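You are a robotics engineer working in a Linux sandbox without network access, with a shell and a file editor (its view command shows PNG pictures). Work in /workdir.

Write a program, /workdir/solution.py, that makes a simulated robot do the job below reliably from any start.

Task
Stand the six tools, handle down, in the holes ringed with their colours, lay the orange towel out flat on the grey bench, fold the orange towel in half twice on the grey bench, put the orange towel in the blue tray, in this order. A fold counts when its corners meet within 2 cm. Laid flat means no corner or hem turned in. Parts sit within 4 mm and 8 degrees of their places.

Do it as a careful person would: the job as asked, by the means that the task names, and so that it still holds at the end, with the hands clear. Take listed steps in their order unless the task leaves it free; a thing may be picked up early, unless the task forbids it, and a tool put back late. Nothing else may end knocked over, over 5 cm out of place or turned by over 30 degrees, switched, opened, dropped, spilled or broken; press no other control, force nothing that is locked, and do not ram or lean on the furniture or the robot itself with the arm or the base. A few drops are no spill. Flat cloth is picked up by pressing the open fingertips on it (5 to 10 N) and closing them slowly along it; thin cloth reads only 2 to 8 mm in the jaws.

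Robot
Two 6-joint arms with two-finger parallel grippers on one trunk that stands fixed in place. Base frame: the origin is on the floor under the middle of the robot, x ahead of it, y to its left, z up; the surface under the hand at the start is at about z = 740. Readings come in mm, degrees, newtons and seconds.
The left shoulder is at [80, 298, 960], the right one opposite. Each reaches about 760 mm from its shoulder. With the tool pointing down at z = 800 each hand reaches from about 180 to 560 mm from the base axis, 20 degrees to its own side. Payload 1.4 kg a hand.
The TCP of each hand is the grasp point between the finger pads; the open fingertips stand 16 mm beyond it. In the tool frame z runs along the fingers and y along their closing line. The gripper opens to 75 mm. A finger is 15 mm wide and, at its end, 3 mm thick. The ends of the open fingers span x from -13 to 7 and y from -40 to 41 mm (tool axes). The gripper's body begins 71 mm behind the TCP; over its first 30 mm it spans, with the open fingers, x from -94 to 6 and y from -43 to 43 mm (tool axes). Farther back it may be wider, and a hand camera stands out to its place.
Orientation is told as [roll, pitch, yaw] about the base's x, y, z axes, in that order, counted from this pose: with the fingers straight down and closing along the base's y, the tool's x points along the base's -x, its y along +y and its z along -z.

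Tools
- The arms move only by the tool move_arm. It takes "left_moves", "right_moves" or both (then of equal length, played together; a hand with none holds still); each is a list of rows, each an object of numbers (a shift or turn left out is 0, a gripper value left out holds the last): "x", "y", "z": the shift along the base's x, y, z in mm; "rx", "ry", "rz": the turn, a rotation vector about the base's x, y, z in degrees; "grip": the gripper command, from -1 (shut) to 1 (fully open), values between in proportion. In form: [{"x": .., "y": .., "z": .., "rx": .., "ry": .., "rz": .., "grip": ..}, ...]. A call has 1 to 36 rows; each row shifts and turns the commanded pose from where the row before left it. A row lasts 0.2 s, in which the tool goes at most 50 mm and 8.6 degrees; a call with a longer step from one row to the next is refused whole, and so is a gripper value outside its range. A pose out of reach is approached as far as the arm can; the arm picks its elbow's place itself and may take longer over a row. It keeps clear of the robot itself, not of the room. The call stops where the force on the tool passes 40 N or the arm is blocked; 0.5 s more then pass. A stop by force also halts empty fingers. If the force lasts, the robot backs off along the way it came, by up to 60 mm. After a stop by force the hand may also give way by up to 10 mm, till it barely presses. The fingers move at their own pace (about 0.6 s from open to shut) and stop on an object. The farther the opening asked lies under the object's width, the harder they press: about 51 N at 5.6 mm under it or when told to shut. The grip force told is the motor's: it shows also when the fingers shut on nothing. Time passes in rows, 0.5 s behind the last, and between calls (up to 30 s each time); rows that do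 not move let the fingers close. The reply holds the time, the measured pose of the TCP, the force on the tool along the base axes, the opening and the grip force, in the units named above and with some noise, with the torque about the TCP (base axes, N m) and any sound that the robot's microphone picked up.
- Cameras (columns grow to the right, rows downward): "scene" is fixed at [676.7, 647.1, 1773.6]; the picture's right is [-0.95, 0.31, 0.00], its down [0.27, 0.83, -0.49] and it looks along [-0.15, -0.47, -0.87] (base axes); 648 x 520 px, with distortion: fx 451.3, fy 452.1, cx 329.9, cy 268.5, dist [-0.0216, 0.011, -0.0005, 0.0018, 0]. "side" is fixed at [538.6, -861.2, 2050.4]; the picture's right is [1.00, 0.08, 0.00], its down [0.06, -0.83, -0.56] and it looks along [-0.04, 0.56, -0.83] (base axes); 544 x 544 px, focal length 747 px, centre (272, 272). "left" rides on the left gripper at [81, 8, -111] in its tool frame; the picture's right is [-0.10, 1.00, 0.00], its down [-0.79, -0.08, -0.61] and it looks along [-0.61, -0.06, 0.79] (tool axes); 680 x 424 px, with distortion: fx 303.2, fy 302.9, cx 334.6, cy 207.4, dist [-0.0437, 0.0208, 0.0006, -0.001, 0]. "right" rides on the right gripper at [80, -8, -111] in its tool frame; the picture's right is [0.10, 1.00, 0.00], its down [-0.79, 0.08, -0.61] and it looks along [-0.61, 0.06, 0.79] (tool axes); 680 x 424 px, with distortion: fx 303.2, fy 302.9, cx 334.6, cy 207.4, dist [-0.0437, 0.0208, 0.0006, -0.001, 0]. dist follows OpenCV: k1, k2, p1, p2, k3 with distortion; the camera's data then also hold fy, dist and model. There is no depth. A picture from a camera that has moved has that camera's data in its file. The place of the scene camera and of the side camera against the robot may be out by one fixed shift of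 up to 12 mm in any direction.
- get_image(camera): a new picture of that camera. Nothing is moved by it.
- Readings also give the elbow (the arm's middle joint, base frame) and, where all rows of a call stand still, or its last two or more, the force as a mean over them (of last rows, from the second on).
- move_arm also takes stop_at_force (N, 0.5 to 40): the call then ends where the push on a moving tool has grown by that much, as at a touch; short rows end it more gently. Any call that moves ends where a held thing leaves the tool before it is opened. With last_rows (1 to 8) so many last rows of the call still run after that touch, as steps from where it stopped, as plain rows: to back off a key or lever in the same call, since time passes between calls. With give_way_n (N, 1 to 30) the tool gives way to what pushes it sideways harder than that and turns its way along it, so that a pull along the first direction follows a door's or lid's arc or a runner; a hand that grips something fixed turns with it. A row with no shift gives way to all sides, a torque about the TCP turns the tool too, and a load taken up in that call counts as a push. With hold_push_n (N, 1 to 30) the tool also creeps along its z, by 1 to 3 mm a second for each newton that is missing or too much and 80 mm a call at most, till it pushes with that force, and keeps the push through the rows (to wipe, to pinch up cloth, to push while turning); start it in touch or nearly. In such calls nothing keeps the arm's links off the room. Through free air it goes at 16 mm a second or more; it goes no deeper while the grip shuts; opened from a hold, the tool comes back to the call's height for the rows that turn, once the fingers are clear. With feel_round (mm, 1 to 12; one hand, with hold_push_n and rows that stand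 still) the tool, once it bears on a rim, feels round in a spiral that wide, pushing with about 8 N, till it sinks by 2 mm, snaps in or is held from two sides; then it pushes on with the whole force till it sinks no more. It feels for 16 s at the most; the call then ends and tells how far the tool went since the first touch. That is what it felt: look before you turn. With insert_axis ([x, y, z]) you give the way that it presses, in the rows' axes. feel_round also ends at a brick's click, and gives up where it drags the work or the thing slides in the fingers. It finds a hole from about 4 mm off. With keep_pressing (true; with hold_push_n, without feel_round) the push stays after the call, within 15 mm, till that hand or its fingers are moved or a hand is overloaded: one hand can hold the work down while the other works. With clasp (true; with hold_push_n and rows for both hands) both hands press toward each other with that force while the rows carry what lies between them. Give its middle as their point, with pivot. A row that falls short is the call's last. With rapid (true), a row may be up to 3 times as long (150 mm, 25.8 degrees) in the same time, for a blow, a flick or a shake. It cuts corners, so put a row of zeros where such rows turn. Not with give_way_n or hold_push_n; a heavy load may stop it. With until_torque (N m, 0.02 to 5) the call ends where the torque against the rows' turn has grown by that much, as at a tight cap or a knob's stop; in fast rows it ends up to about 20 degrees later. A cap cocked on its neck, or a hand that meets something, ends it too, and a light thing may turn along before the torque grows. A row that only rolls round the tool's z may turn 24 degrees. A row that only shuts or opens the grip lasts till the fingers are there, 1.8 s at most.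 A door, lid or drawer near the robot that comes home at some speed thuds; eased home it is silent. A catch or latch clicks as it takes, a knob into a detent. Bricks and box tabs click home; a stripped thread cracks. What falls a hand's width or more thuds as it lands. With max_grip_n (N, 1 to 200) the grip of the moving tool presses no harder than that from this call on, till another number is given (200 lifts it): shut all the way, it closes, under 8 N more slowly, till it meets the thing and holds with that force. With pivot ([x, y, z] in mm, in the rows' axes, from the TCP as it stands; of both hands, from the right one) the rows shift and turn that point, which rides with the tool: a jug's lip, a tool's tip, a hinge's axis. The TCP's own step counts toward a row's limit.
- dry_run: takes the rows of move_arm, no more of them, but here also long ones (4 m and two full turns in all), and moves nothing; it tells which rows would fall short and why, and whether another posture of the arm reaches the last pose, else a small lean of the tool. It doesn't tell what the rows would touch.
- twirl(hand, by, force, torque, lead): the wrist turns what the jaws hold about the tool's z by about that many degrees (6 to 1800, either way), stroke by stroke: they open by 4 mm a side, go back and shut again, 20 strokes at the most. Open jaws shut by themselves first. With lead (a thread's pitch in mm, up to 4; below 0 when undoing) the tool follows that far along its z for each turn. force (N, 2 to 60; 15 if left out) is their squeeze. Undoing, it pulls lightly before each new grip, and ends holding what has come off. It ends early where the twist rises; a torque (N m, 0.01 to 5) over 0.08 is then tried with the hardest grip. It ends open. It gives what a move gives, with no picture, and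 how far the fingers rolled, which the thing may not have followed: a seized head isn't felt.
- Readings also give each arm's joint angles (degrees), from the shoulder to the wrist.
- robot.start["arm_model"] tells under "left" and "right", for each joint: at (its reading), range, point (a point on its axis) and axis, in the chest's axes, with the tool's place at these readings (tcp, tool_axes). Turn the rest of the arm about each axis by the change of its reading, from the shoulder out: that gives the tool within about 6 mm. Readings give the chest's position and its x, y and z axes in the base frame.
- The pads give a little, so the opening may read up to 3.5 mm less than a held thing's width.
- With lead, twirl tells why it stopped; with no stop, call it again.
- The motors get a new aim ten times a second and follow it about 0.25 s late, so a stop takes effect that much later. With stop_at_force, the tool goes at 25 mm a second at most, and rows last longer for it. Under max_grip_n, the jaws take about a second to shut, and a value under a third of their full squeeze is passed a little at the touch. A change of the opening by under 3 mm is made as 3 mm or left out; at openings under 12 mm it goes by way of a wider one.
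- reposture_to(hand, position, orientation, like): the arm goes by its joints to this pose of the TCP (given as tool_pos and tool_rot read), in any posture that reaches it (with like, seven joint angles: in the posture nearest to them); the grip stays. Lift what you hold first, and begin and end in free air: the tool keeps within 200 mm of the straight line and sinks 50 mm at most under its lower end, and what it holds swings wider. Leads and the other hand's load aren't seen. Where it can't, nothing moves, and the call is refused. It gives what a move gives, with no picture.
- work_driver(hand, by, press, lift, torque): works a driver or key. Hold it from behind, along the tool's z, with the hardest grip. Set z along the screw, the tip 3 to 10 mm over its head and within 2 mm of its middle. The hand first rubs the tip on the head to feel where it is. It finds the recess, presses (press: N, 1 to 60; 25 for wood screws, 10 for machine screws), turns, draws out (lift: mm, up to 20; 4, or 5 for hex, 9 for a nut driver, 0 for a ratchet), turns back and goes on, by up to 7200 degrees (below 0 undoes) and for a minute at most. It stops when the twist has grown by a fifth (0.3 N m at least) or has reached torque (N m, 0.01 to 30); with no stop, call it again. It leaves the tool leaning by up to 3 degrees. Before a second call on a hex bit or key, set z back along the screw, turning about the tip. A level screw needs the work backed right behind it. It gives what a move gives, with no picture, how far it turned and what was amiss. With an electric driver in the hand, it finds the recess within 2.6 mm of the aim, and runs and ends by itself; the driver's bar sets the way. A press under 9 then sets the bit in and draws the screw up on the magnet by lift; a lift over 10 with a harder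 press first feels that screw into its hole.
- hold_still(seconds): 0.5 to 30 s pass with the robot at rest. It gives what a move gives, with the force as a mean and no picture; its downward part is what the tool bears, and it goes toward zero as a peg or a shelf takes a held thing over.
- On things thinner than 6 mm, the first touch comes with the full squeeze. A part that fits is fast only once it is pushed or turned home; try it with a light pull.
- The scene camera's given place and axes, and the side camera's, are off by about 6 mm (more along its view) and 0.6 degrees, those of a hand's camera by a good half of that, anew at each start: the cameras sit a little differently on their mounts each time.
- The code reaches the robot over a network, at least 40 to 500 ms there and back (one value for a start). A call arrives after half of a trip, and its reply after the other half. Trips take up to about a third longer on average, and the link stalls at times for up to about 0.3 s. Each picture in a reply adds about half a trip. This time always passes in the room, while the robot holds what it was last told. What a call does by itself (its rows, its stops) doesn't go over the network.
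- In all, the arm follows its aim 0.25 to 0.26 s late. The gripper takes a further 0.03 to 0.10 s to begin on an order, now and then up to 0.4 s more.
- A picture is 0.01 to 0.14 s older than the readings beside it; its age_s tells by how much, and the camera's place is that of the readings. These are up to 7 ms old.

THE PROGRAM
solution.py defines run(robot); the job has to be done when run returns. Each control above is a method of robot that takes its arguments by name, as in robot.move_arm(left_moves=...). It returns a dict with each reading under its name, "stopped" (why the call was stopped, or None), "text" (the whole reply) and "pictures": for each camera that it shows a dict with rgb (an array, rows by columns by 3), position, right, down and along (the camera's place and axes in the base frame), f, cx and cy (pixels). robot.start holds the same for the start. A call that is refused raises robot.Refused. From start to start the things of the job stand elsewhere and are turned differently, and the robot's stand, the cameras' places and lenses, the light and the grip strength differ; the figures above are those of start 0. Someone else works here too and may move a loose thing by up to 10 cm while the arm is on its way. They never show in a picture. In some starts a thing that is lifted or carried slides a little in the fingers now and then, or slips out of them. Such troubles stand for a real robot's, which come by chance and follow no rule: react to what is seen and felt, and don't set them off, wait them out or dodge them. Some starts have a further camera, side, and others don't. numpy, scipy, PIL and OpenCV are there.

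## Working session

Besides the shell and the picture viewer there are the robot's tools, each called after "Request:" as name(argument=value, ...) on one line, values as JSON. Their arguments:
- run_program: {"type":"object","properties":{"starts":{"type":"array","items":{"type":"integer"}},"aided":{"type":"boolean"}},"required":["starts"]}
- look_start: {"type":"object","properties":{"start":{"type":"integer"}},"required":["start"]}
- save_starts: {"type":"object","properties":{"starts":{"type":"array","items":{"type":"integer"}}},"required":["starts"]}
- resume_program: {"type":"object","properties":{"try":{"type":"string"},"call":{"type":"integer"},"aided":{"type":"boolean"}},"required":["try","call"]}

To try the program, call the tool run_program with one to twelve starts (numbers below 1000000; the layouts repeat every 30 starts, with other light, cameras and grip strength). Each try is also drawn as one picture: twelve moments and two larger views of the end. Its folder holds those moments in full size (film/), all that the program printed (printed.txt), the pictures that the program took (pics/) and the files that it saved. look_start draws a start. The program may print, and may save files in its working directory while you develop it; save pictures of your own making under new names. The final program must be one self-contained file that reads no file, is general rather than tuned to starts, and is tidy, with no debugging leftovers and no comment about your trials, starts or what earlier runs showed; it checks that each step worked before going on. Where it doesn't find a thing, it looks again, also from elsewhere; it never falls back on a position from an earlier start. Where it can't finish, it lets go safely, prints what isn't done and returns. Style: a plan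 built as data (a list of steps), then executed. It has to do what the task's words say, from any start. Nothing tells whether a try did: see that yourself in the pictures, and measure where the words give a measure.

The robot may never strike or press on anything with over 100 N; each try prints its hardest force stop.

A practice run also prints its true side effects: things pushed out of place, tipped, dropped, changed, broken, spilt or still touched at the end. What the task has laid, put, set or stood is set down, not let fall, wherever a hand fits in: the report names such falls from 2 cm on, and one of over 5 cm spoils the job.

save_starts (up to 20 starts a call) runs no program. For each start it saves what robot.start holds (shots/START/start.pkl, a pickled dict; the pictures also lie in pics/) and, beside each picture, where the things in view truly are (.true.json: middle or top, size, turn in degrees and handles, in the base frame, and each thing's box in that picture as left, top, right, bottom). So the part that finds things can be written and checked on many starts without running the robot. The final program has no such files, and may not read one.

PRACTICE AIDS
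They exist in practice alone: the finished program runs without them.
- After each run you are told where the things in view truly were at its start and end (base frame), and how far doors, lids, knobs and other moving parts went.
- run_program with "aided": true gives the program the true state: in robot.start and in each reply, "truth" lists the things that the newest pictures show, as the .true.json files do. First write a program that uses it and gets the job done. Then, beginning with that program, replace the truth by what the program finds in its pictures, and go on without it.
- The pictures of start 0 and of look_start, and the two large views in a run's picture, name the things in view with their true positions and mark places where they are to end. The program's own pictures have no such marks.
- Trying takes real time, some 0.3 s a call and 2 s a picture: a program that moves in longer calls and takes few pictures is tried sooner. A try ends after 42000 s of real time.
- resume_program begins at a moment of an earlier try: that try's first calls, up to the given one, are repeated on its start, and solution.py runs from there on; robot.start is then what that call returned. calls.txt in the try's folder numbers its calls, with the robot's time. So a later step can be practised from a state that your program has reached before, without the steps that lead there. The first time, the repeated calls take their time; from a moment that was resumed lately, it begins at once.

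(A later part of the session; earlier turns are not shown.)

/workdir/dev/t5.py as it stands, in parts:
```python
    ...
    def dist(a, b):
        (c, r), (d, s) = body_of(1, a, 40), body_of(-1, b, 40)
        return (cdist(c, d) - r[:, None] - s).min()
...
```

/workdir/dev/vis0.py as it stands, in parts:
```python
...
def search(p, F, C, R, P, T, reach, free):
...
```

Request:
run_program(starts=[1,2,3,4,8,10,12,13,14,15,16,17], aided=true)

```text
start 1: the program ran to its end; ended at 397 s after 193 calls; force stops 0; side effects: towel tray was pushed out of place; picture: runs/051_start1/film.png
truly, at the start (base frame, mm): tool stand middle [625.0, 211.0, 772.0], turned -99.0 degrees; red mop brush middle [343.0, 256.0, 770.0], turned -9.0 degrees; blue ball stylus middle [386.0, 251.0, 770.0], turned -9.0 degrees; yellow sponge stick middle [428.0, 244.0, 770.0], turned -9.0 degrees; green rubber shaper middle [471.0, 241.0, 770.0], turned -9.0 degrees; purple liner brush middle [513.0, 231.0, 770.0], turned -9.0 degrees; black hole punch middle [556.0, 224.0, 770.0], turned -9.0 degrees; orange towel middle [509.0, -27.0, 762.0], its own corners [[435.0, 19.0, 743.0], [503.0, -89.0, 745.0], [628.0, -125.0, 747.0], [494.0, 34.0, 764.0]], 30% lying open; grey bench top [530.0, -35.0, 740.0], turned -90.0 degrees; blue tray top [501.0, -352.0, 744.0], turned -89.0 degrees; tool board middle [491.0, 231.0, 754.0], turned -99.0 degrees
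truly, at the end (base frame, mm): tool stand middle [625.0, 211.0, 772.0], turned -99.0 degrees; red mop brush middle [343.0, 256.0, 770.0], turned -9.0 degrees; blue ball stylus middle [386.0, 251.0, 770.0], turned -9.0 degrees; yellow sponge stick middle [428.0, 244.0, 770.0], turned -9.0 degrees; green rubber shaper middle [471.0, 241.0, 770.0], turned -9.0 degrees; purple liner brush middle [513.0, 231.0, 770.0], turned -9.0 degrees; black hole punch middle [556.0, 224.0, 770.0], turned -9.0 degrees; orange towel middle [480.0, -93.0, 743.0], its own corners [[285.0, 62.0, 743.0], [285.0, -223.0, 756.0], [685.0, -248.0, 743.0], [632.0, 18.0, 744.0]], 97% lying open; grey bench top [530.0, -35.0, 740.0], turned -90.0 degrees; blue tray top [512.0, -411.0, 744.0], turned -90.0 degrees; tool board middle [491.0, 231.0, 754.0], turned -99.0 degrees; blue tray middle [512.0, -411.0, 755.0], turned -90.0 degrees

start 2: the program ran to its end; ended at 389 s after 190 calls; force stops 0; side effects: none; picture: runs/051_start2/film.png
truly, at the start (base frame, mm): tool stand middle [532.0, 247.0, 772.0], turned -93.0 degrees; red mop brush middle [247.0, 266.0, 770.0], turned -3.0 degrees; blue ball stylus middle [290.0, 266.0, 770.0], turned -3.0 degrees; yellow sponge stick middle [333.0, 262.0, 770.0], turned -3.0 degrees; green rubber shaper middle [376.0, 263.0, 770.0], turned -3.0 degrees; purple liner brush middle [419.0, 257.0, 770.0], turned -3.0 degrees; black hole punch middle [462.0, 254.0, 770.0], turned -3.0 degrees; orange towel middle [509.0, -77.0, 762.0], its own corners [[435.0, -31.0, 743.0], [503.0, -139.0, 745.0], [628.0, -175.0, 747.0], [494.0, -16.0, 764.0]], 30% lying open; grey bench top [530.0, -85.0, 740.0], turned -90.0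 degrees; blue tray top [507.0, -406.0, 744.0], turned -92.0 degrees; tool board middle [396.0, 255.0, 754.0], turned -93.0 degrees
truly, at the end (base frame, mm): tool stand middle [532.0, 247.0, 772.0], turned -93.0 degrees; red mop brush middle [247.0, 266.0, 770.0], turned -3.0 degrees; blue ball stylus middle [290.0, 266.0, 770.0], turned -3.0 degrees; yellow sponge stick middle [333.0, 262.0, 770.0], turned -3.0 degrees; green rubber shaper middle [376.0, 263.0, 770.0], turned -3.0 degrees; purple liner brush middle [419.0, 257.0, 770.0], turned -3.0 degrees; black hole punch middle [462.0, 254.0, 770.0], turned -3.0 degrees; orange towel middle [461.0, -48.0, 747.0], its own corners [[314.0, 134.0, 743.0], [249.0, -152.0, 751.0], [601.0, -151.0, 772.0], [605.0, 78.0, 743.0]], 76% lying open; grey bench top [530.0, -85.0, 740.0], turned -90.0 degrees; blue tray top [507.0, -406.0, 744.0], turned -92.0 degrees; tool board middle [396.0, 255.0, 754.0], turned -93.0 degrees; blue tray middle [507.0, -406.0, 755.0], turned -92.0 degrees
Could not lay the towel flat: no hem lies clean.

start 3: the program ran to its end; ended at 682 s after 309 calls; force stops 0; side effects: none; picture: runs/051_start3/film.png
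truly, at the start (base frame, mm): tool stand middle [526.0, 233.0, 772.0], turned -98.0 degrees; red mop brush middle [244.0, 274.0, 770.0], turned -8.0 degrees; blue ball stylus middle [287.0, 270.0, 770.0], turned -8.0 degrees; yellow sponge stick middle [329.0, 263.0, 770.0], turned -8.0 degrees; green rubber shaper middle [372.0, 261.0, 770.0], turned -8.0 degrees; purple liner brush middle [414.0, 251.0, 770.0], turned -8.0 degrees; black hole punch middle [457.0, 245.0, 770.0], turned -8.0 degrees; orange towel middle [459.0, -77.0, 762.0], its own corners [[385.0, -31.0, 743.0], [453.0, -139.0, 745.0], [578.0, -175.0, 747.0], [444.0, -16.0, 764.0]], 30% lying open; grey bench top [480.0, -85.0, 740.0], turned -90.0 degrees; blue tray top [564.0, -375.0, 744.0], turned -92.0 degrees; tool board middle [392.0, 251.0, 754.0], turned -98.0 degrees
truly, at the end (base frame, mm): tool stand middle [526.0, 233.0, 772.0], turned -98.0 degrees; red mop brush middle [244.0, 274.0, 770.0], turned -8.0 degrees; blue ball stylus middle [287.0, 270.0, 770.0], turned -8.0 degrees; yellow sponge stick middle [329.0, 263.0, 770.0], turned -8.0 degrees; green rubber shaper middle [372.0, 261.0, 770.0], turned -8.0 degrees; purple liner brush middle [414.0, 251.0, 770.0], turned -8.0 degrees; black hole punch middle [457.0, 245.0, 770.0], turned -8.0 degrees; orange towel middle [477.0, -77.0, 747.0], its own corners [[560.0, -206.0, 755.0], [644.0, 66.0, 754.0], [345.0, 28.0, 743.0], [332.0, -256.0, 743.0]], 75% lying open; grey bench top [480.0, -85.0, 740.0], turned -90.0 degrees; blue tray top [575.0, -385.0, 744.0], turned -90.0 degrees; tool board middle [392.0, 251.0, 754.0], turned -98.0 degrees; blue tray middle [575.0, -385.0, 755.0], turned -90.0 degrees
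Could not lay the towel flat: the right hand cannot get at the towel.
Could not lay the towel flat: the right hand cannot get at the towel.
Could not lay the towel flat: no hem lies clean.

start 4: the program ran to its end; ended at 383 s after 172 calls; force stops 0; side effects: none; picture: runs/051_start4/film.png
truly, at the start (base frame, mm): tool stand middle [616.0, 345.0, 772.0], turned -87.0 degrees; red mop brush middle [330.0, 334.0, 770.0], turned 3.0 degrees; blue ball stylus middle [373.0, 338.0, 770.0], turned 3.0 degrees; yellow sponge stick middle [416.0, 339.0, 770.0], turned 3.0 degrees; green rubber shaper middle [459.0, 345.0, 770.0], turned 3.0 degrees; purple liner brush middle [502.0, 343.0, 770.0], turned 3.0 degrees; black hole punch middle [545.0, 344.0, 770.0], turned 3.0 degrees; orange towel middle [509.0, 23.0, 762.0], its own corners [[435.0, 69.0, 743.0], [503.0, -39.0, 745.0], [628.0, -75.0, 747.0], [494.0, 84.0, 764.0]], 30% lying open; grey bench top [530.0, 15.0, 740.0], turned -90.0 degrees; blue tray top [431.0, -328.0, 744.0], turned -86.0 degrees; blue tray middle [431.0, -328.0, 755.0], turned -86.0 degrees; tool board middle [480.0, 339.0, 754.0], turned -87.0 degrees
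truly, at the end (base frame, mm): tool stand middle [616.0, 345.0, 772.0], turned -87.0 degrees; red mop brush middle [330.0, 334.0, 770.0], turned 3.0 degrees; blue ball stylus middle [373.0, 338.0, 770.0], turned 3.0 degrees; yellow sponge stick middle [416.0, 339.0, 770.0], turned 3.0 degrees; green rubber shaper middle [459.0, 345.0, 770.0], turned 3.0 degrees; purple liner brush middle [502.0, 343.0, 770.0], turned 3.0 degrees; black hole punch middle [545.0, 344.0, 770.0], turned 3.0 degrees; orange towel middle [478.0, 20.0, 745.0], its own corners [[655.0, 160.0, 743.0], [672.0, -126.0, 743.0], [278.0, -114.0, 749.0], [287.0, 164.0, 743.0]], 92% lying open; grey bench top [530.0, 15.0, 740.0], turned -90.0 degrees; blue tray top [431.0, -328.0, 744.0], turned -86.0 degrees; tool board middle [480.0, 339.0, 754.0], turned -87.0 degrees; blue tray middle [431.0, -328.0, 755.0], turned -86.0 degrees

start 8: the program ran to its end; ended at 437 s after 205 calls; force stops 0; side effects: towel tray was pushed out of place; picture: runs/051_start8/film.png
truly, at the start (base frame, mm): tool stand middle [562.0, 202.0, 772.0], turned -110.0 degrees; red mop brush middle [295.0, 302.0, 770.0], turned -20.0 degrees; blue ball stylus middle [336.0, 289.0, 770.0], turned -20.0 degrees; yellow sponge stick middle [376.0, 273.0, 770.0], turned -20.0 degrees; green rubber shaper middle [418.0, 262.0, 770.0], turned -20.0 degrees; purple liner brush middle [457.0, 244.0, 770.0], turned -20.0 degrees; black hole punch middle [497.0, 228.0, 770.0], turned -20.0 degrees; orange towel middle [508.0, -28.0, 762.0], its own corners [[435.0, 20.0, 743.0], [503.0, -89.0, 745.0], [628.0, -124.0, 747.0], [490.0, 29.0, 764.0]], 29% lying open; grey bench top [530.0,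 -35.0, 740.0], turned -90.0 degrees; blue tray top [479.0, -308.0, 744.0], turned -94.0 degrees; tool board middle [435.0, 248.0, 754.0], turned -110.0 degrees; blue tray middle [479.0, -308.0, 755.0], turned -94.0 degrees
truly, at the end (base frame, mm): tool stand middle [562.0, 202.0, 772.0], turned -110.0 degrees; red mop brush middle [295.0, 302.0, 770.0], turned -20.0 degrees; blue ball stylus middle [336.0, 289.0, 770.0], turned -20.0 degrees; yellow sponge stick middle [376.0, 273.0, 770.0], turned -20.0 degrees; green rubber shaper middle [418.0, 262.0, 770.0], turned -20.0 degrees; purple liner brush middle [457.0, 244.0, 770.0], turned -20.0 degrees; black hole punch middle [497.0, 228.0, 770.0], turned -20.0 degrees; orange towel middle [490.0, -75.0, 749.0], its own corners [[571.0, -42.0, 761.0], [578.0, -210.0, 766.0], [287.0, -190.0, 743.0], [388.0, -11.0, 743.0]], 62% lying open; grey bench top [530.0, -35.0, 740.0], turned -90.0 degrees; blue tray top [484.0, -417.0, 744.0], turned -91.0 degrees; tool board middle [435.0, 248.0, 754.0], turned -110.0 degrees; blue tray middle [484.0, -417.0, 755.0], turned -91.0 degrees
Could not lay the towel flat: no hem lies clean.

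start 10: the program ran to its end; ended at 354 s after 185 calls; force stops 0; side effects: none; picture: runs/051_start10/film.png
truly, at the start (base frame, mm): tool stand middle [559.0, 347.0, 772.0], turned -87.0 degrees; red mop brush middle [273.0, 335.0, 770.0], turned 3.0 degrees; blue ball stylus middle [316.0, 339.0, 770.0], turned 3.0 degrees; yellow sponge stick middle [359.0, 340.0, 770.0], turned 3.0 degrees; green rubber shaper middle [402.0, 346.0, 770.0], turned 3.0 degrees; purple liner brush middle [445.0, 344.0, 770.0], turned 3.0 degrees; black hole punch middle [488.0, 346.0, 770.0], turned 3.0 degrees; orange towel middle [459.0, 23.0, 762.0], its own corners [[385.0, 69.0, 743.0], [453.0, -39.0, 745.0], [578.0, -75.0, 747.0], [444.0, 84.0, 764.0]], 30% lying open; grey bench top [480.0, 15.0, 740.0], turned -90.0 degrees; blue tray top [413.0, -296.0, 744.0], turned -73.0 degrees; tool board middle [423.0, 340.0, 754.0], turned -87.0 degrees; blue tray middle [413.0, -296.0, 755.0], turned -73.0 degrees
truly, at the end (base frame, mm): tool stand middle [559.0, 347.0, 772.0], turned -87.0 degrees; red mop brush middle [273.0, 335.0, 770.0], turned 3.0 degrees; blue ball stylus middle [316.0, 339.0, 770.0], turned 3.0 degrees; yellow sponge stick middle [359.0, 340.0, 770.0], turned 3.0 degrees; green rubber shaper middle [402.0, 346.0, 770.0], turned 3.0 degrees; purple liner brush middle [445.0, 344.0, 770.0], turned 3.0 degrees; black hole punch middle [488.0, 346.0, 770.0], turned 3.0 degrees; orange towel middle [291.0, -95.0, 764.0], its own corners [[252.0, 9.0, 743.0], [369.0, -117.0, 743.0], [273.0, -122.0, 743.0], [249.0, -131.0, 743.0]], 22% lying open; grey bench top [480.0, 15.0, 740.0], turned -90.0 degrees; blue tray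 top [412.0, -300.0, 744.0], turned -90.0 degrees; tool board middle [423.0, 340.0, 754.0], turned -87.0 degrees; blue tray middle [412.0, -300.0, 755.0], turned -90.0 degrees
Could not lay the towel flat: the towel is not in the left hand.
Could not lay the towel flat: the left hand cannot get at the towel.
Could not lay the towel flat: the right hand cannot get at the towel.

start 12: the program ran to its end; ended at 499 s after 231 calls; force stops 0; side effects: towel tray was pushed out of place; picture: runs/051_start12/film.png
truly, at the start (base frame, mm): tool stand middle [531.0, 258.0, 772.0], turned -89.0 degrees; red mop brush middle [246.0, 257.0, 770.0], turned 1.0 degrees; blue ball stylus middle [289.0, 259.0, 770.0], turned 1.0 degrees; yellow sponge stick middle [332.0, 259.0, 770.0], turned 1.0 degrees; green rubber shaper middle [375.0, 263.0, 770.0], turned 1.0 degrees; purple liner brush middle [418.0, 260.0, 770.0], turned 1.0 degrees; black hole punch middle [461.0, 260.0, 770.0], turned 1.0 degrees; orange towel middle [457.0, 21.0, 763.0], its own corners [[386.0, 70.0, 743.0], [453.0, -39.0, 745.0], [578.0, -74.0, 747.0], [430.0, 72.0, 772.0]], 28% lying open; grey bench top [480.0, 15.0, 740.0], turned -90.0 degrees; blue tray top [420.0, -250.0, 744.0], turned -85.0 degrees; tool board middle [395.0, 256.0, 754.0], turned -89.0 degrees; blue tray middle [420.0, -250.0, 755.0], turned -85.0 degrees
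truly, at the end (base frame, mm): tool stand middle [531.0, 258.0, 772.0], turned -89.0 degrees; red mop brush middle [246.0, 257.0, 770.0], turned 1.0 degrees; blue ball stylus middle [289.0, 259.0, 770.0], turned -1.0 degrees; yellow sponge stick middle [332.0, 259.0, 770.0], turned 2.0 degrees; green rubber shaper middle [375.0, 263.0, 770.0], turned 1.0 degrees; purple liner brush middle [418.0, 260.0, 770.0], turned 1.0 degrees; black hole punch middle [461.0, 260.0, 770.0], turned 1.0 degrees; orange towel middle [470.0, -19.0, 746.0], its own corners [[305.0, 149.0, 760.0], [301.0, -128.0, 743.0], [593.0, -188.0, 746.0], [617.0, 98.0, 743.0]], 76% lying open; grey bench top [480.0, 15.0, 740.0], turned -90.0 degrees; blue tray top [417.0, -368.0, 744.0], turned -91.0 degrees; tool board middle [395.0, 256.0, 754.0], turned -89.0 degrees; blue tray middle [417.0, -368.0, 755.0], turned -91.0 degrees
Could not lay the towel flat: no hem lies clean.

start 13: the program ran to its end; ended at 391 s after 177 calls; force stops 0; side effects: towel tray was pushed out of place; picture: runs/051_start13/film.png
truly, at the start (base frame, mm): tool stand middle [560.0, 276.0, 772.0], turned -103.0 degrees; red mop brush middle [283.0, 344.0, 770.0], turned -13.0 degrees; blue ball stylus middle [325.0, 336.0, 770.0], turned -13.0 degrees; yellow sponge stick middle [367.0, 325.0, 770.0], turned -13.0 degrees; green rubber shaper middle [409.0, 318.0, 770.0], turned -13.0 degrees; purple liner brush middle [450.0, 305.0, 770.0], turned -13.0 degrees; black hole punch middle [492.0, 295.0, 770.0], turned -13.0 degrees; orange towel middle [459.0, 23.0, 762.0], its own corners [[385.0, 69.0, 743.0], [453.0, -39.0, 745.0], [578.0, -75.0, 747.0], [444.0, 84.0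, 764.0]], 30% lying open; grey bench top [480.0, 15.0, 740.0], turned -90.0 degrees; blue tray top [449.0, -284.0, 744.0], turned -95.0 degrees; tool board middle [428.0, 307.0, 754.0], turned -103.0 degrees; blue tray middle [449.0, -284.0, 755.0], turned -95.0 degrees
truly, at the end (base frame, mm): tool stand middle [560.0, 276.0, 772.0], turned -103.0 degrees; red mop brush middle [283.0, 344.0, 770.0], turned -13.0 degrees; blue ball stylus middle [325.0, 336.0, 770.0], turned -13.0 degrees; yellow sponge stick middle [367.0, 325.0, 770.0], turned -13.0 degrees; green rubber shaper middle [409.0, 318.0, 770.0], turned -13.0 degrees; purple liner brush middle [450.0, 305.0, 770.0], turned -13.0 degrees; black hole punch middle [492.0, 295.0, 770.0], turned -13.0 degrees; orange towel middle [493.0, -16.0, 746.0], its own corners [[327.0, 150.0, 748.0], [298.0, -142.0, 752.0], [600.0, -168.0, 769.0], [565.0, 115.0, 762.0]], 73% lying open; grey bench top [480.0, 15.0, 740.0], turned -90.0 degrees; blue tray top [451.0, -343.0, 744.0], turned -90.0 degrees; tool board middle [428.0, 307.0, 754.0], turned -103.0 degrees; blue tray middle [451.0, -343.0, 755.0], turned -90.0 degrees
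Could not lay the towel flat: no hem lies clean.

start 14: the program ran to its end; ended at 450 s after 198 calls; force stops 0; side effects: none; picture: runs/051_start14/film.png
truly, at the start (base frame, mm): tool stand middle [541.0, 279.0, 772.0], turned -89.0 degrees; red mop brush middle [255.0, 274.0, 770.0], turned 1.0 degrees; blue ball stylus middle [298.0, 277.0, 770.0], turned 1.0 degrees; yellow sponge stick middle [341.0, 277.0, 770.0], turned 1.0 degrees; green rubber shaper middle [384.0, 282.0, 770.0], turned 1.0 degrees; purple liner brush middle [427.0, 279.0, 770.0], turned 1.0 degrees; black hole punch middle [470.0, 280.0, 770.0], turned 1.0 degrees; orange towel middle [409.0, -77.0, 762.0], its own corners [[335.0, -31.0, 743.0], [403.0, -139.0, 745.0], [528.0, -175.0, 747.0], [394.0, -16.0, 764.0]], 30% lying open; grey bench top [430.0, -85.0, 740.0], turned -90.0 degrees; blue tray top [301.0, -385.0, 744.0], turned -100.0 degrees; tool board middle [405.0, 276.0, 754.0], turned -89.0 degrees; blue tray middle [301.0, -385.0, 755.0], turned -100.0 degrees
truly, at the end (base frame, mm): tool stand middle [541.0, 279.0, 772.0], turned -89.0 degrees; red mop brush middle [255.0, 274.0, 770.0], turned 1.0 degrees; blue ball stylus middle [298.0, 277.0, 770.0], turned 1.0 degrees; yellow sponge stick middle [341.0, 277.0, 770.0], turned 1.0 degrees; green rubber shaper middle [384.0, 282.0, 770.0], turned 1.0 degrees; purple liner brush middle [427.0, 279.0, 770.0], turned 1.0 degrees; black hole punch middle [470.0, 280.0, 770.0], turned 1.0 degrees; orange towel middle [461.0, -38.0, 744.0], its own corners [[272.0, 125.0, 745.0], [255.0, -167.0, 756.0], [663.0, -197.0, 748.0], [545.0, 50.0, 743.0]], 94% lying open; grey bench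 top [430.0, -85.0, 740.0], turned -90.0 degrees; blue tray top [301.0, -385.0, 744.0], turned -100.0 degrees; tool board middle [405.0, 276.0, 754.0], turned -89.0 degrees; blue tray middle [301.0, -385.0, 755.0], turned -100.0 degrees

start 15: the program ran to its end; ended at 552 s after 259 calls; force stops 0; side effects: none; picture: runs/051_start15/film.png
truly, at the start (base frame, mm): tool stand middle [537.0, 307.0, 772.0], turned -87.0 degrees; red mop brush middle [252.0, 295.0, 770.0], turned 3.0 degrees; blue ball stylus middle [295.0, 299.0, 770.0], turned 3.0 degrees; yellow sponge stick middle [338.0, 300.0, 770.0], turned 3.0 degrees; green rubber shaper middle [381.0, 306.0, 770.0], turned 3.0 degrees; purple liner brush middle [424.0, 304.0, 770.0], turned 3.0 degrees; black hole punch middle [467.0, 306.0, 770.0], turned 3.0 degrees; orange towel middle [509.0, -27.0, 762.0], its own corners [[435.0, 19.0, 743.0], [503.0, -89.0, 745.0], [628.0, -125.0, 747.0], [494.0, 34.0, 764.0]], 30% lying open; grey bench top [530.0, -35.0, 740.0], turned -90.0 degrees; blue tray top [591.0, -343.0, 744.0], turned -87.0 degrees; tool board middle [402.0, 300.0, 754.0], turned -87.0 degrees
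truly, at the end (base frame, mm): tool stand middle [537.0, 307.0, 772.0], turned -87.0 degrees; red mop brush middle [252.0, 295.0, 770.0], turned 3.0 degrees; blue ball stylus middle [295.0, 299.0, 770.0], turned 3.0 degrees; yellow sponge stick middle [338.0, 300.0, 770.0], turned 3.0 degrees; green rubber shaper middle [381.0, 306.0, 770.0], turned 3.0 degrees; purple liner brush middle [424.0, 304.0, 770.0], turned 3.0 degrees; black hole punch middle [467.0, 306.0, 770.0], turned 3.0 degrees; orange towel middle [530.0, -45.0, 754.0], its own corners [[675.0, 93.0, 743.0], [545.0, 108.0, 743.0], [438.0, -203.0, 757.0], [519.0, -26.0, 774.0]], 44% lying open; grey bench top [530.0, -35.0, 740.0], turned -90.0 degrees; blue tray top [591.0, -343.0, 744.0], turned -87.0 degrees; tool board middle [402.0, 300.0, 754.0], turned -87.0 degrees; blue tray middle [591.0, -343.0, 755.0], turned -87.0 degrees
Could not lay the towel flat: the hands do not hold a short hem.
Could not lay the towel flat: no hem lies clean.

start 16: the program ran to its end; ended at 380 s after 169 calls; force stops 0; side effects: none; picture: runs/051_start16/film.png
truly, at the start (base frame, mm): tool stand middle [635.0, 263.0, 772.0], turned -92.0 degrees; red mop brush middle [349.0, 273.0, 770.0], turned -2.0 degrees; blue ball stylus middle [392.0, 274.0, 770.0], turned -2.0 degrees; yellow sponge stick middle [435.0, 272.0, 770.0], turned -2.0 degrees; green rubber shaper middle [478.0, 274.0, 770.0], turned -2.0 degrees; purple liner brush middle [521.0, 269.0, 770.0], turned -2.0 degrees; black hole punch middle [564.0, 268.0, 770.0], turned -2.0 degrees; orange towel middle [558.0, 22.0, 762.0], its own corners [[485.0, 70.0, 743.0], [553.0, -39.0, 745.0], [678.0,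 -74.0, 747.0], [540.0, 80.0, 763.0]], 29% lying open; grey bench top [580.0, 15.0, 740.0], turned -90.0 degrees; blue tray top [421.0, -303.0, 744.0], turned -88.0 degrees; tool board middle [499.0, 267.0, 754.0], turned -92.0 degrees; blue tray middle [421.0, -303.0, 755.0], turned -88.0 degrees
truly, at the end (base frame, mm): tool stand middle [635.0, 263.0, 772.0], turned -92.0 degrees; red mop brush middle [349.0, 273.0, 770.0], turned -2.0 degrees; blue ball stylus middle [392.0, 274.0, 770.0], turned -2.0 degrees; yellow sponge stick middle [435.0, 272.0, 770.0], turned -2.0 degrees; green rubber shaper middle [478.0, 274.0, 770.0], turned -2.0 degrees; purple liner brush middle [521.0, 269.0, 770.0], turned -2.0 degrees; black hole punch middle [564.0, 268.0, 770.0], turned -2.0 degrees; orange towel middle [440.0, -25.0, 748.0], its own corners [[296.0, 76.0, 743.0], [585.0, 10.0, 743.0], [596.0, 20.0, 770.0], [323.0, 80.0, 765.0]], 48% lying open; grey bench top [580.0, 15.0, 740.0], turned -90.0 degrees; blue tray top [416.0, -352.0, 744.0], turned -91.0 degrees; blue tray middle [416.0, -352.0, 755.0], turned -91.0 degrees; tool board middle [499.0, 267.0, 754.0], turned -92.0 degrees

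start 17: the program ran to its end; ended at 656 s after 303 calls; force stops 0; side effects: none; picture: runs/051_start17/film.png
truly, at the start (base frame, mm): tool stand middle [497.0, 247.0, 772.0], turned -92.0 degrees; red mop brush middle [212.0, 259.0, 770.0], turned -2.0 degrees; blue ball stylus middle [255.0, 260.0, 770.0], turned -2.0 degrees; yellow sponge stick middle [298.0, 257.0, 770.0], turned -2.0 degrees; green rubber shaper middle [341.0, 259.0, 770.0], turned -2.0 degrees; purple liner brush middle [384.0, 254.0, 770.0], turned -2.0 degrees; black hole punch middle [427.0, 252.0, 770.0], turned -2.0 degrees; orange towel middle [459.0, -77.0, 762.0], its own corners [[385.0, -31.0, 743.0], [453.0, -139.0, 745.0], [578.0, -175.0, 747.0], [444.0, -16.0, 764.0]], 30% lying open; grey bench top [480.0, -85.0, 740.0], turned -90.0 degrees; blue tray top [383.0, -399.0, 744.0], turned -102.0 degrees; tool board middle [361.0, 252.0, 754.0], turned -92.0 degrees; blue tray middle [383.0, -399.0, 755.0], turned -102.0 degrees
truly, at the end (base frame, mm): tool stand middle [497.0, 247.0, 772.0], turned -92.0 degrees; red mop brush middle [212.0, 259.0, 770.0], turned -2.0 degrees; blue ball stylus middle [255.0, 260.0, 770.0], turned -2.0 degrees; yellow sponge stick middle [299.0, 257.0, 770.0], turned -4.0 degrees; green rubber shaper middle [343.0, 259.0, 770.0], turned 0.0 degrees; purple liner brush middle [384.0, 254.0, 770.0], turned -2.0 degrees; black hole punch middle [427.0, 252.0, 770.0], turned -2.0 degrees; orange towel middle [462.0, -38.0, 745.0], its own corners [[310.0, 120.0, 743.0], [298.0, -166.0, 743.0], [593.0, -193.0, 743.0], [607.0, 95.0, 749.0]], 76% lying open; grey bench top [480.0, -85.0, 740.0], turned -90.0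 degrees; blue tray top [383.0, -399.0, 744.0], turned -102.0 degrees; tool board middle [361.0, 252.0, 754.0], turned -92.0 degrees; blue tray middle [383.0, -399.0, 755.0], turned -102.0 degrees
Could not lay the towel flat: the towel is not in the left hand.
Could not lay the towel flat: no hem lies clean.
```

```bash
cd /workdir; cat > dev/v.py <<'E'
import sys,re,glob,numpy as np
run=sys.argv[1]
dirs=sorted(glob.glob(f'/workdir/runs/{run}_start*'),key=lambda d:int(d.split('start')[-1]))
if len(sys.argv)>2: dirs=[f'/workdir/runs/{run}_start{s}' for s in sys.argv[2:]]
num=lambda s:[float(x) for x in re.findall(r'-?\d+\.?\d*',s)]
for d in dirs:
    out=[]; last=None; wp=np.zeros(2)
    for l in open(d+'/log.txt'):
        m=re.match(r'\s*([\d.]+) #(\d+)\s+(\S+)(.*)',l)
        if not m: continue
        t,n,key,rest=m.groups(); head,_,c=rest.partition('|'); c=num(c); C=np.array(c[:12]).reshape(4,3) if len(c)>=12 else None; v=num(head)
        if key=='workplace': wp=np.array(v[:2])
        if key=='tip':
            p=np.array(num(head.split('seen')[1])); dist=np.linalg.norm(C[:,:2]-p[:2],axis=1) if C is not None else np.zeros(1)
            last='%s%d:%d/f%.2f'%(head.split()[0][0].upper(),dist.argmin(),dist.min(),p[4])
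        if key=='shut': out.append((last or 'pinch')+'/w'+','.join('%.1f'%w for w in v[6::7])); last=None
        if key=='trail': out.append('trail%d'%v[-1])
        if key=='stretch': out.append('S%d>%d'%(v[0],v[1]))
        if key=='flaps': out.append('flaps')
        if key in('AWAY','TOWARD') and C is not None:
            o=C[np.argsort(C[:,0])]; o=o[:2] if key=='AWAY' else o[2:]; o=o[np.argsort(-o[:,1])]
            out.append('%s%d(%d,%d w%d z%d %d%%)'%(key[0],v[0],*(o[:,0]-wp[0]),np.linalg.norm(o[0,:2]-o[1,:2]),o[:,2].max()-740,100*c[12]))
        if key=='TROUBLE': out.append('!'+head.strip()[:45]+'!\n   ')
        if key=='REPLY': out.append('REPLY'+head[:70])
        if key=='wall': out.append('tray')
        if key in('NOT','DONE'): out.append('<%s #%s t%d %s>\n   '%(key,n,float(t),re.search(r'open (\S+) top (\S+)',l) and '%s %s'%re.search(r'open (\S+) top (\S+)',l).groups()))
    print(d.split('start')[-1]+':',' '.join(out).replace('!\n    <','! <').rstrip())
E
python3 dev/v.py 051; grep -h thrown runs/051_start1/log.txt | cut -c1-100
```

```text
1: tray R2:11/f0.11/w3.1 trail390 L0:7/f0.80/w4.8 S475>454 flaps L3:12/f0.13/w4.1 S285>262 A0(42,55 w269 z4 75%) A1(62,55 w289 z16 73%) L0:6/f0.08/w3.7 R1:11/f0.16/w4.8 S285>267 S380>287 T0(416,303 w275 z3 89%) T2(390,365 w294 z3 91%) T1(384,394 w296 z3 91%) <NOT #150 t305 0.95 752.0>
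    L0:7/f0.06/w4.4 R1:8/f0.12/w5.1 S285>258 T0(396,387 w298 z3 90%) T2(424,432 w297 z3 97%) T1(370,423 w271 z4 95%) <NOT #193 t396 0.97 759.0>
2: R2:15/f0.12/w3.9 trail355 L0:3/f0.06/w3.9 S475>463 flaps L3:4/f0.14/w5.1 S285>252 A1(52,58 w291 z18 74%) A0(106,26 w266 z18 74%) L0:44/f0.07/w6.6 R1:8/f0.15/w3.9 S285>271 S380>290 A1(145,48 w284 z28 68%) A0(98,29 w285 z25 73%) R2:7/f0.08/w3.5 trail395 L0:5/f0.23/w4.3 S475>463 flaps L3:3/f0.12/w4.3 S285>224 A1(38,26 w223 z15 65%) A0(69,4 w293 z11 75%) !no hem lies clean! <NOT #190 t388 0.76 780.0>
3: tray R2:85/f0.21/w6.0 trail316 L0:8/f0.06/w3.6 S380>373 S475>452 flaps !the right hand cannot get at the towel! <NOT #99 t201 0.43 788.0>
    R2:51/f0.26/w7.2 trail328 L0:8/f0.10/w3.8 S380>373 S475>451 flaps !the right hand cannot get at the towel! <NOT #147 t299 0.5 784.0>
    R3:7/f0.09/w5.0 trail356 L1:60/f0.10/w6.4 S475>447 flaps L2:12/f0.15/w4.8 S285>242 A1(46,18 w295 z3 81%) A0(74,5 w282 z3 82%) L1:22/f0.23/w4.0 R0:4/f0.08/w4.8 S285>259 A1(100,56 w295 z10 76%) A0(134,85 w283 z5 72%) R0:46/f0.21/w4.8 trail312 L2:5/f0.08/w4.0 S380>369 S475>453 flaps L1:28/f0.16/w3.6 S285>245 A1(25,103 w297 z4 73%) A0(100,87 w284 z3 71%) !no hem lies clean! <NOT #309 t680 0.75 780.0>
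4: R2:13/f0.12/w3.6 trail361 L0:9/f0.01/w4.9 S475>461 flaps L3:14/f0.11/w4.7 S285>263 A1(45,76 w289 z14 75%) A0(70,135 w278 z4 73%) L0:44/f0.07/w6.3 R1:40/f0.08/w4.1 S285>249 A1(95,92 w296 z3 70%) A0(92,76 w292 z3 72%) L3:12/f0.11/w4.0 R2:9/f0.04/w4.0 S285>255 T1(413,434 w298 z3 96%) T2(415,435 w297 z3 96%) T0(393,410 w286 z3 88%) <NOT #172 t381 0.92 769.0>
8: tray R2:8/f0.08/w3.8 trail385 L0:5/f0.10/w4.6 S475>461 flaps L3:9/f0.11/w3.8 S285>255 A1(41,60 w292 z17 77%) A0(94,101 w264 z15 71%) R2:8/f0.21/w3.2 trail390 L0:12/f0.17/w3.8 S475>461 flaps L3:58/f0.29/w4.1 S285>211 A1(68,29 w290 z14 73%) A0(42,15 w215 z14 65%) L0:42/f0.20/w6.4 R1:4/f0.11/w5.2 S285>209 A1(151,76 w206 z3 59%) A0(143,42 w205 z3 59%) !no hem lies clean! <NOT #205 t435 0.62 787.0>
10: tray R2:11/f0.08/w3.5 trail340 L0:39/f0.80/w6.2 S380>374 S475>457 flaps L3:11/f0.11/w3.8 S285>260 A0(85,93 w291 z3 72%) A1(44,48 w292 z17 76%) L0:8/f0.16/w3.6 R1:14/f0.14/w4.8 S285>276 REPLY {'stopped': 'stopped in row 5 (left hand): the held thing left the to !the towel is not in the left hand! <NOT #140 t268 0.23 805.0>
    R0:78/f0.31/w10.6 trail91 !the left hand cannot get at the towel! <NOT #169 t325 0.22 809.0>
    !the right hand cannot get at the towel! <NOT #185 t353 0.22 809.0>
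12: tray R2:16/f0.09/w3.6 trail369 L0:80/f0.26/w6.9 S475>447 flaps L3:3/f0.16/w4.0 S285>258 A1(40,81 w279 z19 78%) A0(37,84 w279 z20 78%) R2:18/f0.08/w4.8 trail371 L0:8/f0.09/w3.6 S475>465 flaps L3:3/f0.16/w4.0 S285>236 A1(53,61 w293 z6 74%) A0(57,17 w281 z3 76%) R1:8/f0.08/w4.6 trail371 L3:9/f0.18/w4.0 S475>461 flaps R2:17/f0.13/w3.1 S285>255 A1(56,52 w293 z12 75%) A0(60,56 w277 z20 74%) !no hem lies clean! <NOT #231 t498 0.76 767.0>
13: tray R2:8/f0.10/w3.5 trail370 L0:46/f0.29/w4.5 S475>449 flaps L3:10/f0.14/w3.8 S285>262 A1(59,33 w292 z11 78%) A0(101,106 w283 z4 73%) L0:33/f0.10/w6.7 R1:41/f0.02/w5.1 S285>261 A1(102,134 w295 z12 63%) A0(73,102 w293 z12 72%) L3:8/f0.08/w5.1 R2:8/f0.80/w3.8 S285>243 A1(93,63 w297 z11 72%) A0(82,53 w293 z12 72%) !no hem lies clean! <NOT #177 t389 0.73 772.0>
14: R2:10/f0.12/w4.3 trail363 L0:86/f0.27/w5.0 S475>457 flaps L3:9/f0.16/w3.6 S285>263 A0(65,142 w275 z3 75%) A1(48,79 w282 z15 77%) R2:11/f0.25/w7.3 trail321 L0:9/f0.06/w4.3 S380>371 S475>445 flaps L3:8/f0.24/w4.0 S285>232 A0(58,133 w286 z17 67%) A1(43,163 w291 z16 67%) L0:12/f0.05/w3.3 R1:7/f0.20/w4.0 S285>261 T2(397,418 w280 z8 96%) T1(434,417 w294 z7 98%) T0(300,418 w273 z8 92%) <NOT #198 t448 0.94 760.0>
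15: R2:15/f0.11/w3.8 trail376 L0:66/f0.16/w6.1 S475>451 flaps R3:13/f0.07/w4.7 S380>361 !the hands do not hold a short hem! <NOT #91 t182 0.36 780.0>
    R2:77/f0.19/w4.0 trail327 L0:36/f0.80/w4.9 S380>376 S475>429 flaps R1:12/f0.39/w3.6 S285>231 A0(93,12 w232 z3 74%) A1(103,27 w260 z11 73%) L3:8/f0.29/w7.9 R2:12/f0.05/w4.1 S285>220 A0(132,93 w291 z15 71%) A1(166,97 w288 z15 67%) R2:69/f0.23/w4.5 trail288 L0:41/f0.13/w4.0 S380>369 S475>421 flaps R1:75/f0.21/w4.1 S285>243 A0(277,160 w217 z26 39%) A1(274,193 w194 z34 36%) !no hem lies clean! <NOT #259 t550 0.44 797.0>
16: tray R2:10/f0.19/w4.4 trail373 L0:3/f0.05/w4.8 S475>466 flaps R1:6/f0.04/w4.8 S285>252 A1(32,41 w294 z7 78%) A0(37,33 w281 z7 75%) L3:4/f0.06/w4.0 R2:6/f0.08/w4.2 S285>264 T2(361,412 w275 z4 91%) T0(352,386 w293 z3 90%) T1(433,414 w297 z3 98%) <DONE #146 t320 1.0 751.0>
    pinch/w4.4,4.0 <NOT #169 t378 0.48 770.0>
17: R2:7/f0.09/w3.2 trail365 L0:82/f0.10/w1.0 !the towel is not in the left hand! <NOT #64 t132 0.39 773.0>
    R0:87/f0.80/w8.3 trail148 L3:35/f0.38/w6.4 S285>250 trail273 R1:77/f0.21/w4.5 S380>357 trail302 L3:51/f0.80/w6.7 S380>367 S475>415 flaps R2:10/f0.12/w4.5 S285>215 A1(97,59 w292 z6 66%) A0(86,29 w287 z21 71%) R1:2/f0.09/w4.2 trail359 L3:5/f0.05/w3.8 S475>454 flaps R2:9/f0.11/w4.5 S285>244 A1(68,34 w292 z7 77%) A0(109,56 w282 z6 69%) R1:2/f0.06/w3.8 trail382 L3:3/f0.10/w3.8 S475>460 flaps R2:9/f0.19/w3.8 S285>242 A1(28,35 w296 z7 81%) A0(65,53 w286 z3 76%) !no hem lies clean! <NOT #303 t654 0.76 770.0>
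 118.6 #61   thrown 2.3 8 [176.2 -46.2 279.7] | [[605,-39,743],[494,-93,743],[446,-126,1027],[449,-2
 154.0 #78   thrown 2.5 7 [101.1 194.7 118.8] [  97.4 -239.1  118.5] | [[351,123,850],[403,15,743],[
 194.1 #99   thrown 2.6 7 [217.1 123.2 182.9] [ 222.6 -133.   201.1] | [[304,89,743],[317,-180,744],
 208.2 #104   thrown 2.9 8 [237.1 120.1 195. ] [ 238.2 -134.6  197.7] | [[322,92,743],[317,-196,756]
 261.8 #131   thrown 3.1 8 [197.6 132.7 180.1] [ 194.2 -139.2  176.6] | [[461,47,922],[468,-223,933]
 277.0 #136   thrown 3.2 9 [174.8 132.9 167.6] [ 173.9 -138.6  162.9] | [[438,48,909],[447,-224,918]
 292.0 #141   thrown 3.2 9 [198.8 135.  167.7] [ 197.6 -139.   154.7] | [[464,49,913],[472,-225,911]
 351.9 #174   thrown 3.4 8 [193.  122.3 158.7] [ 196.2 -128.3  177.2] | [[457,37,901],[466,-205,931]
 367.4 #179   thrown 3.4 9 [176.6 121.3 173.5] [ 174.6 -129.2  164.9] | [[441,36,917],[444,-206,917]
 383.2 #184   thrown 3.6 9 [195.9 125.6 167.3] [ 190.9 -129.8  151.2] | [[459,40,909],[462,-206,904]
```

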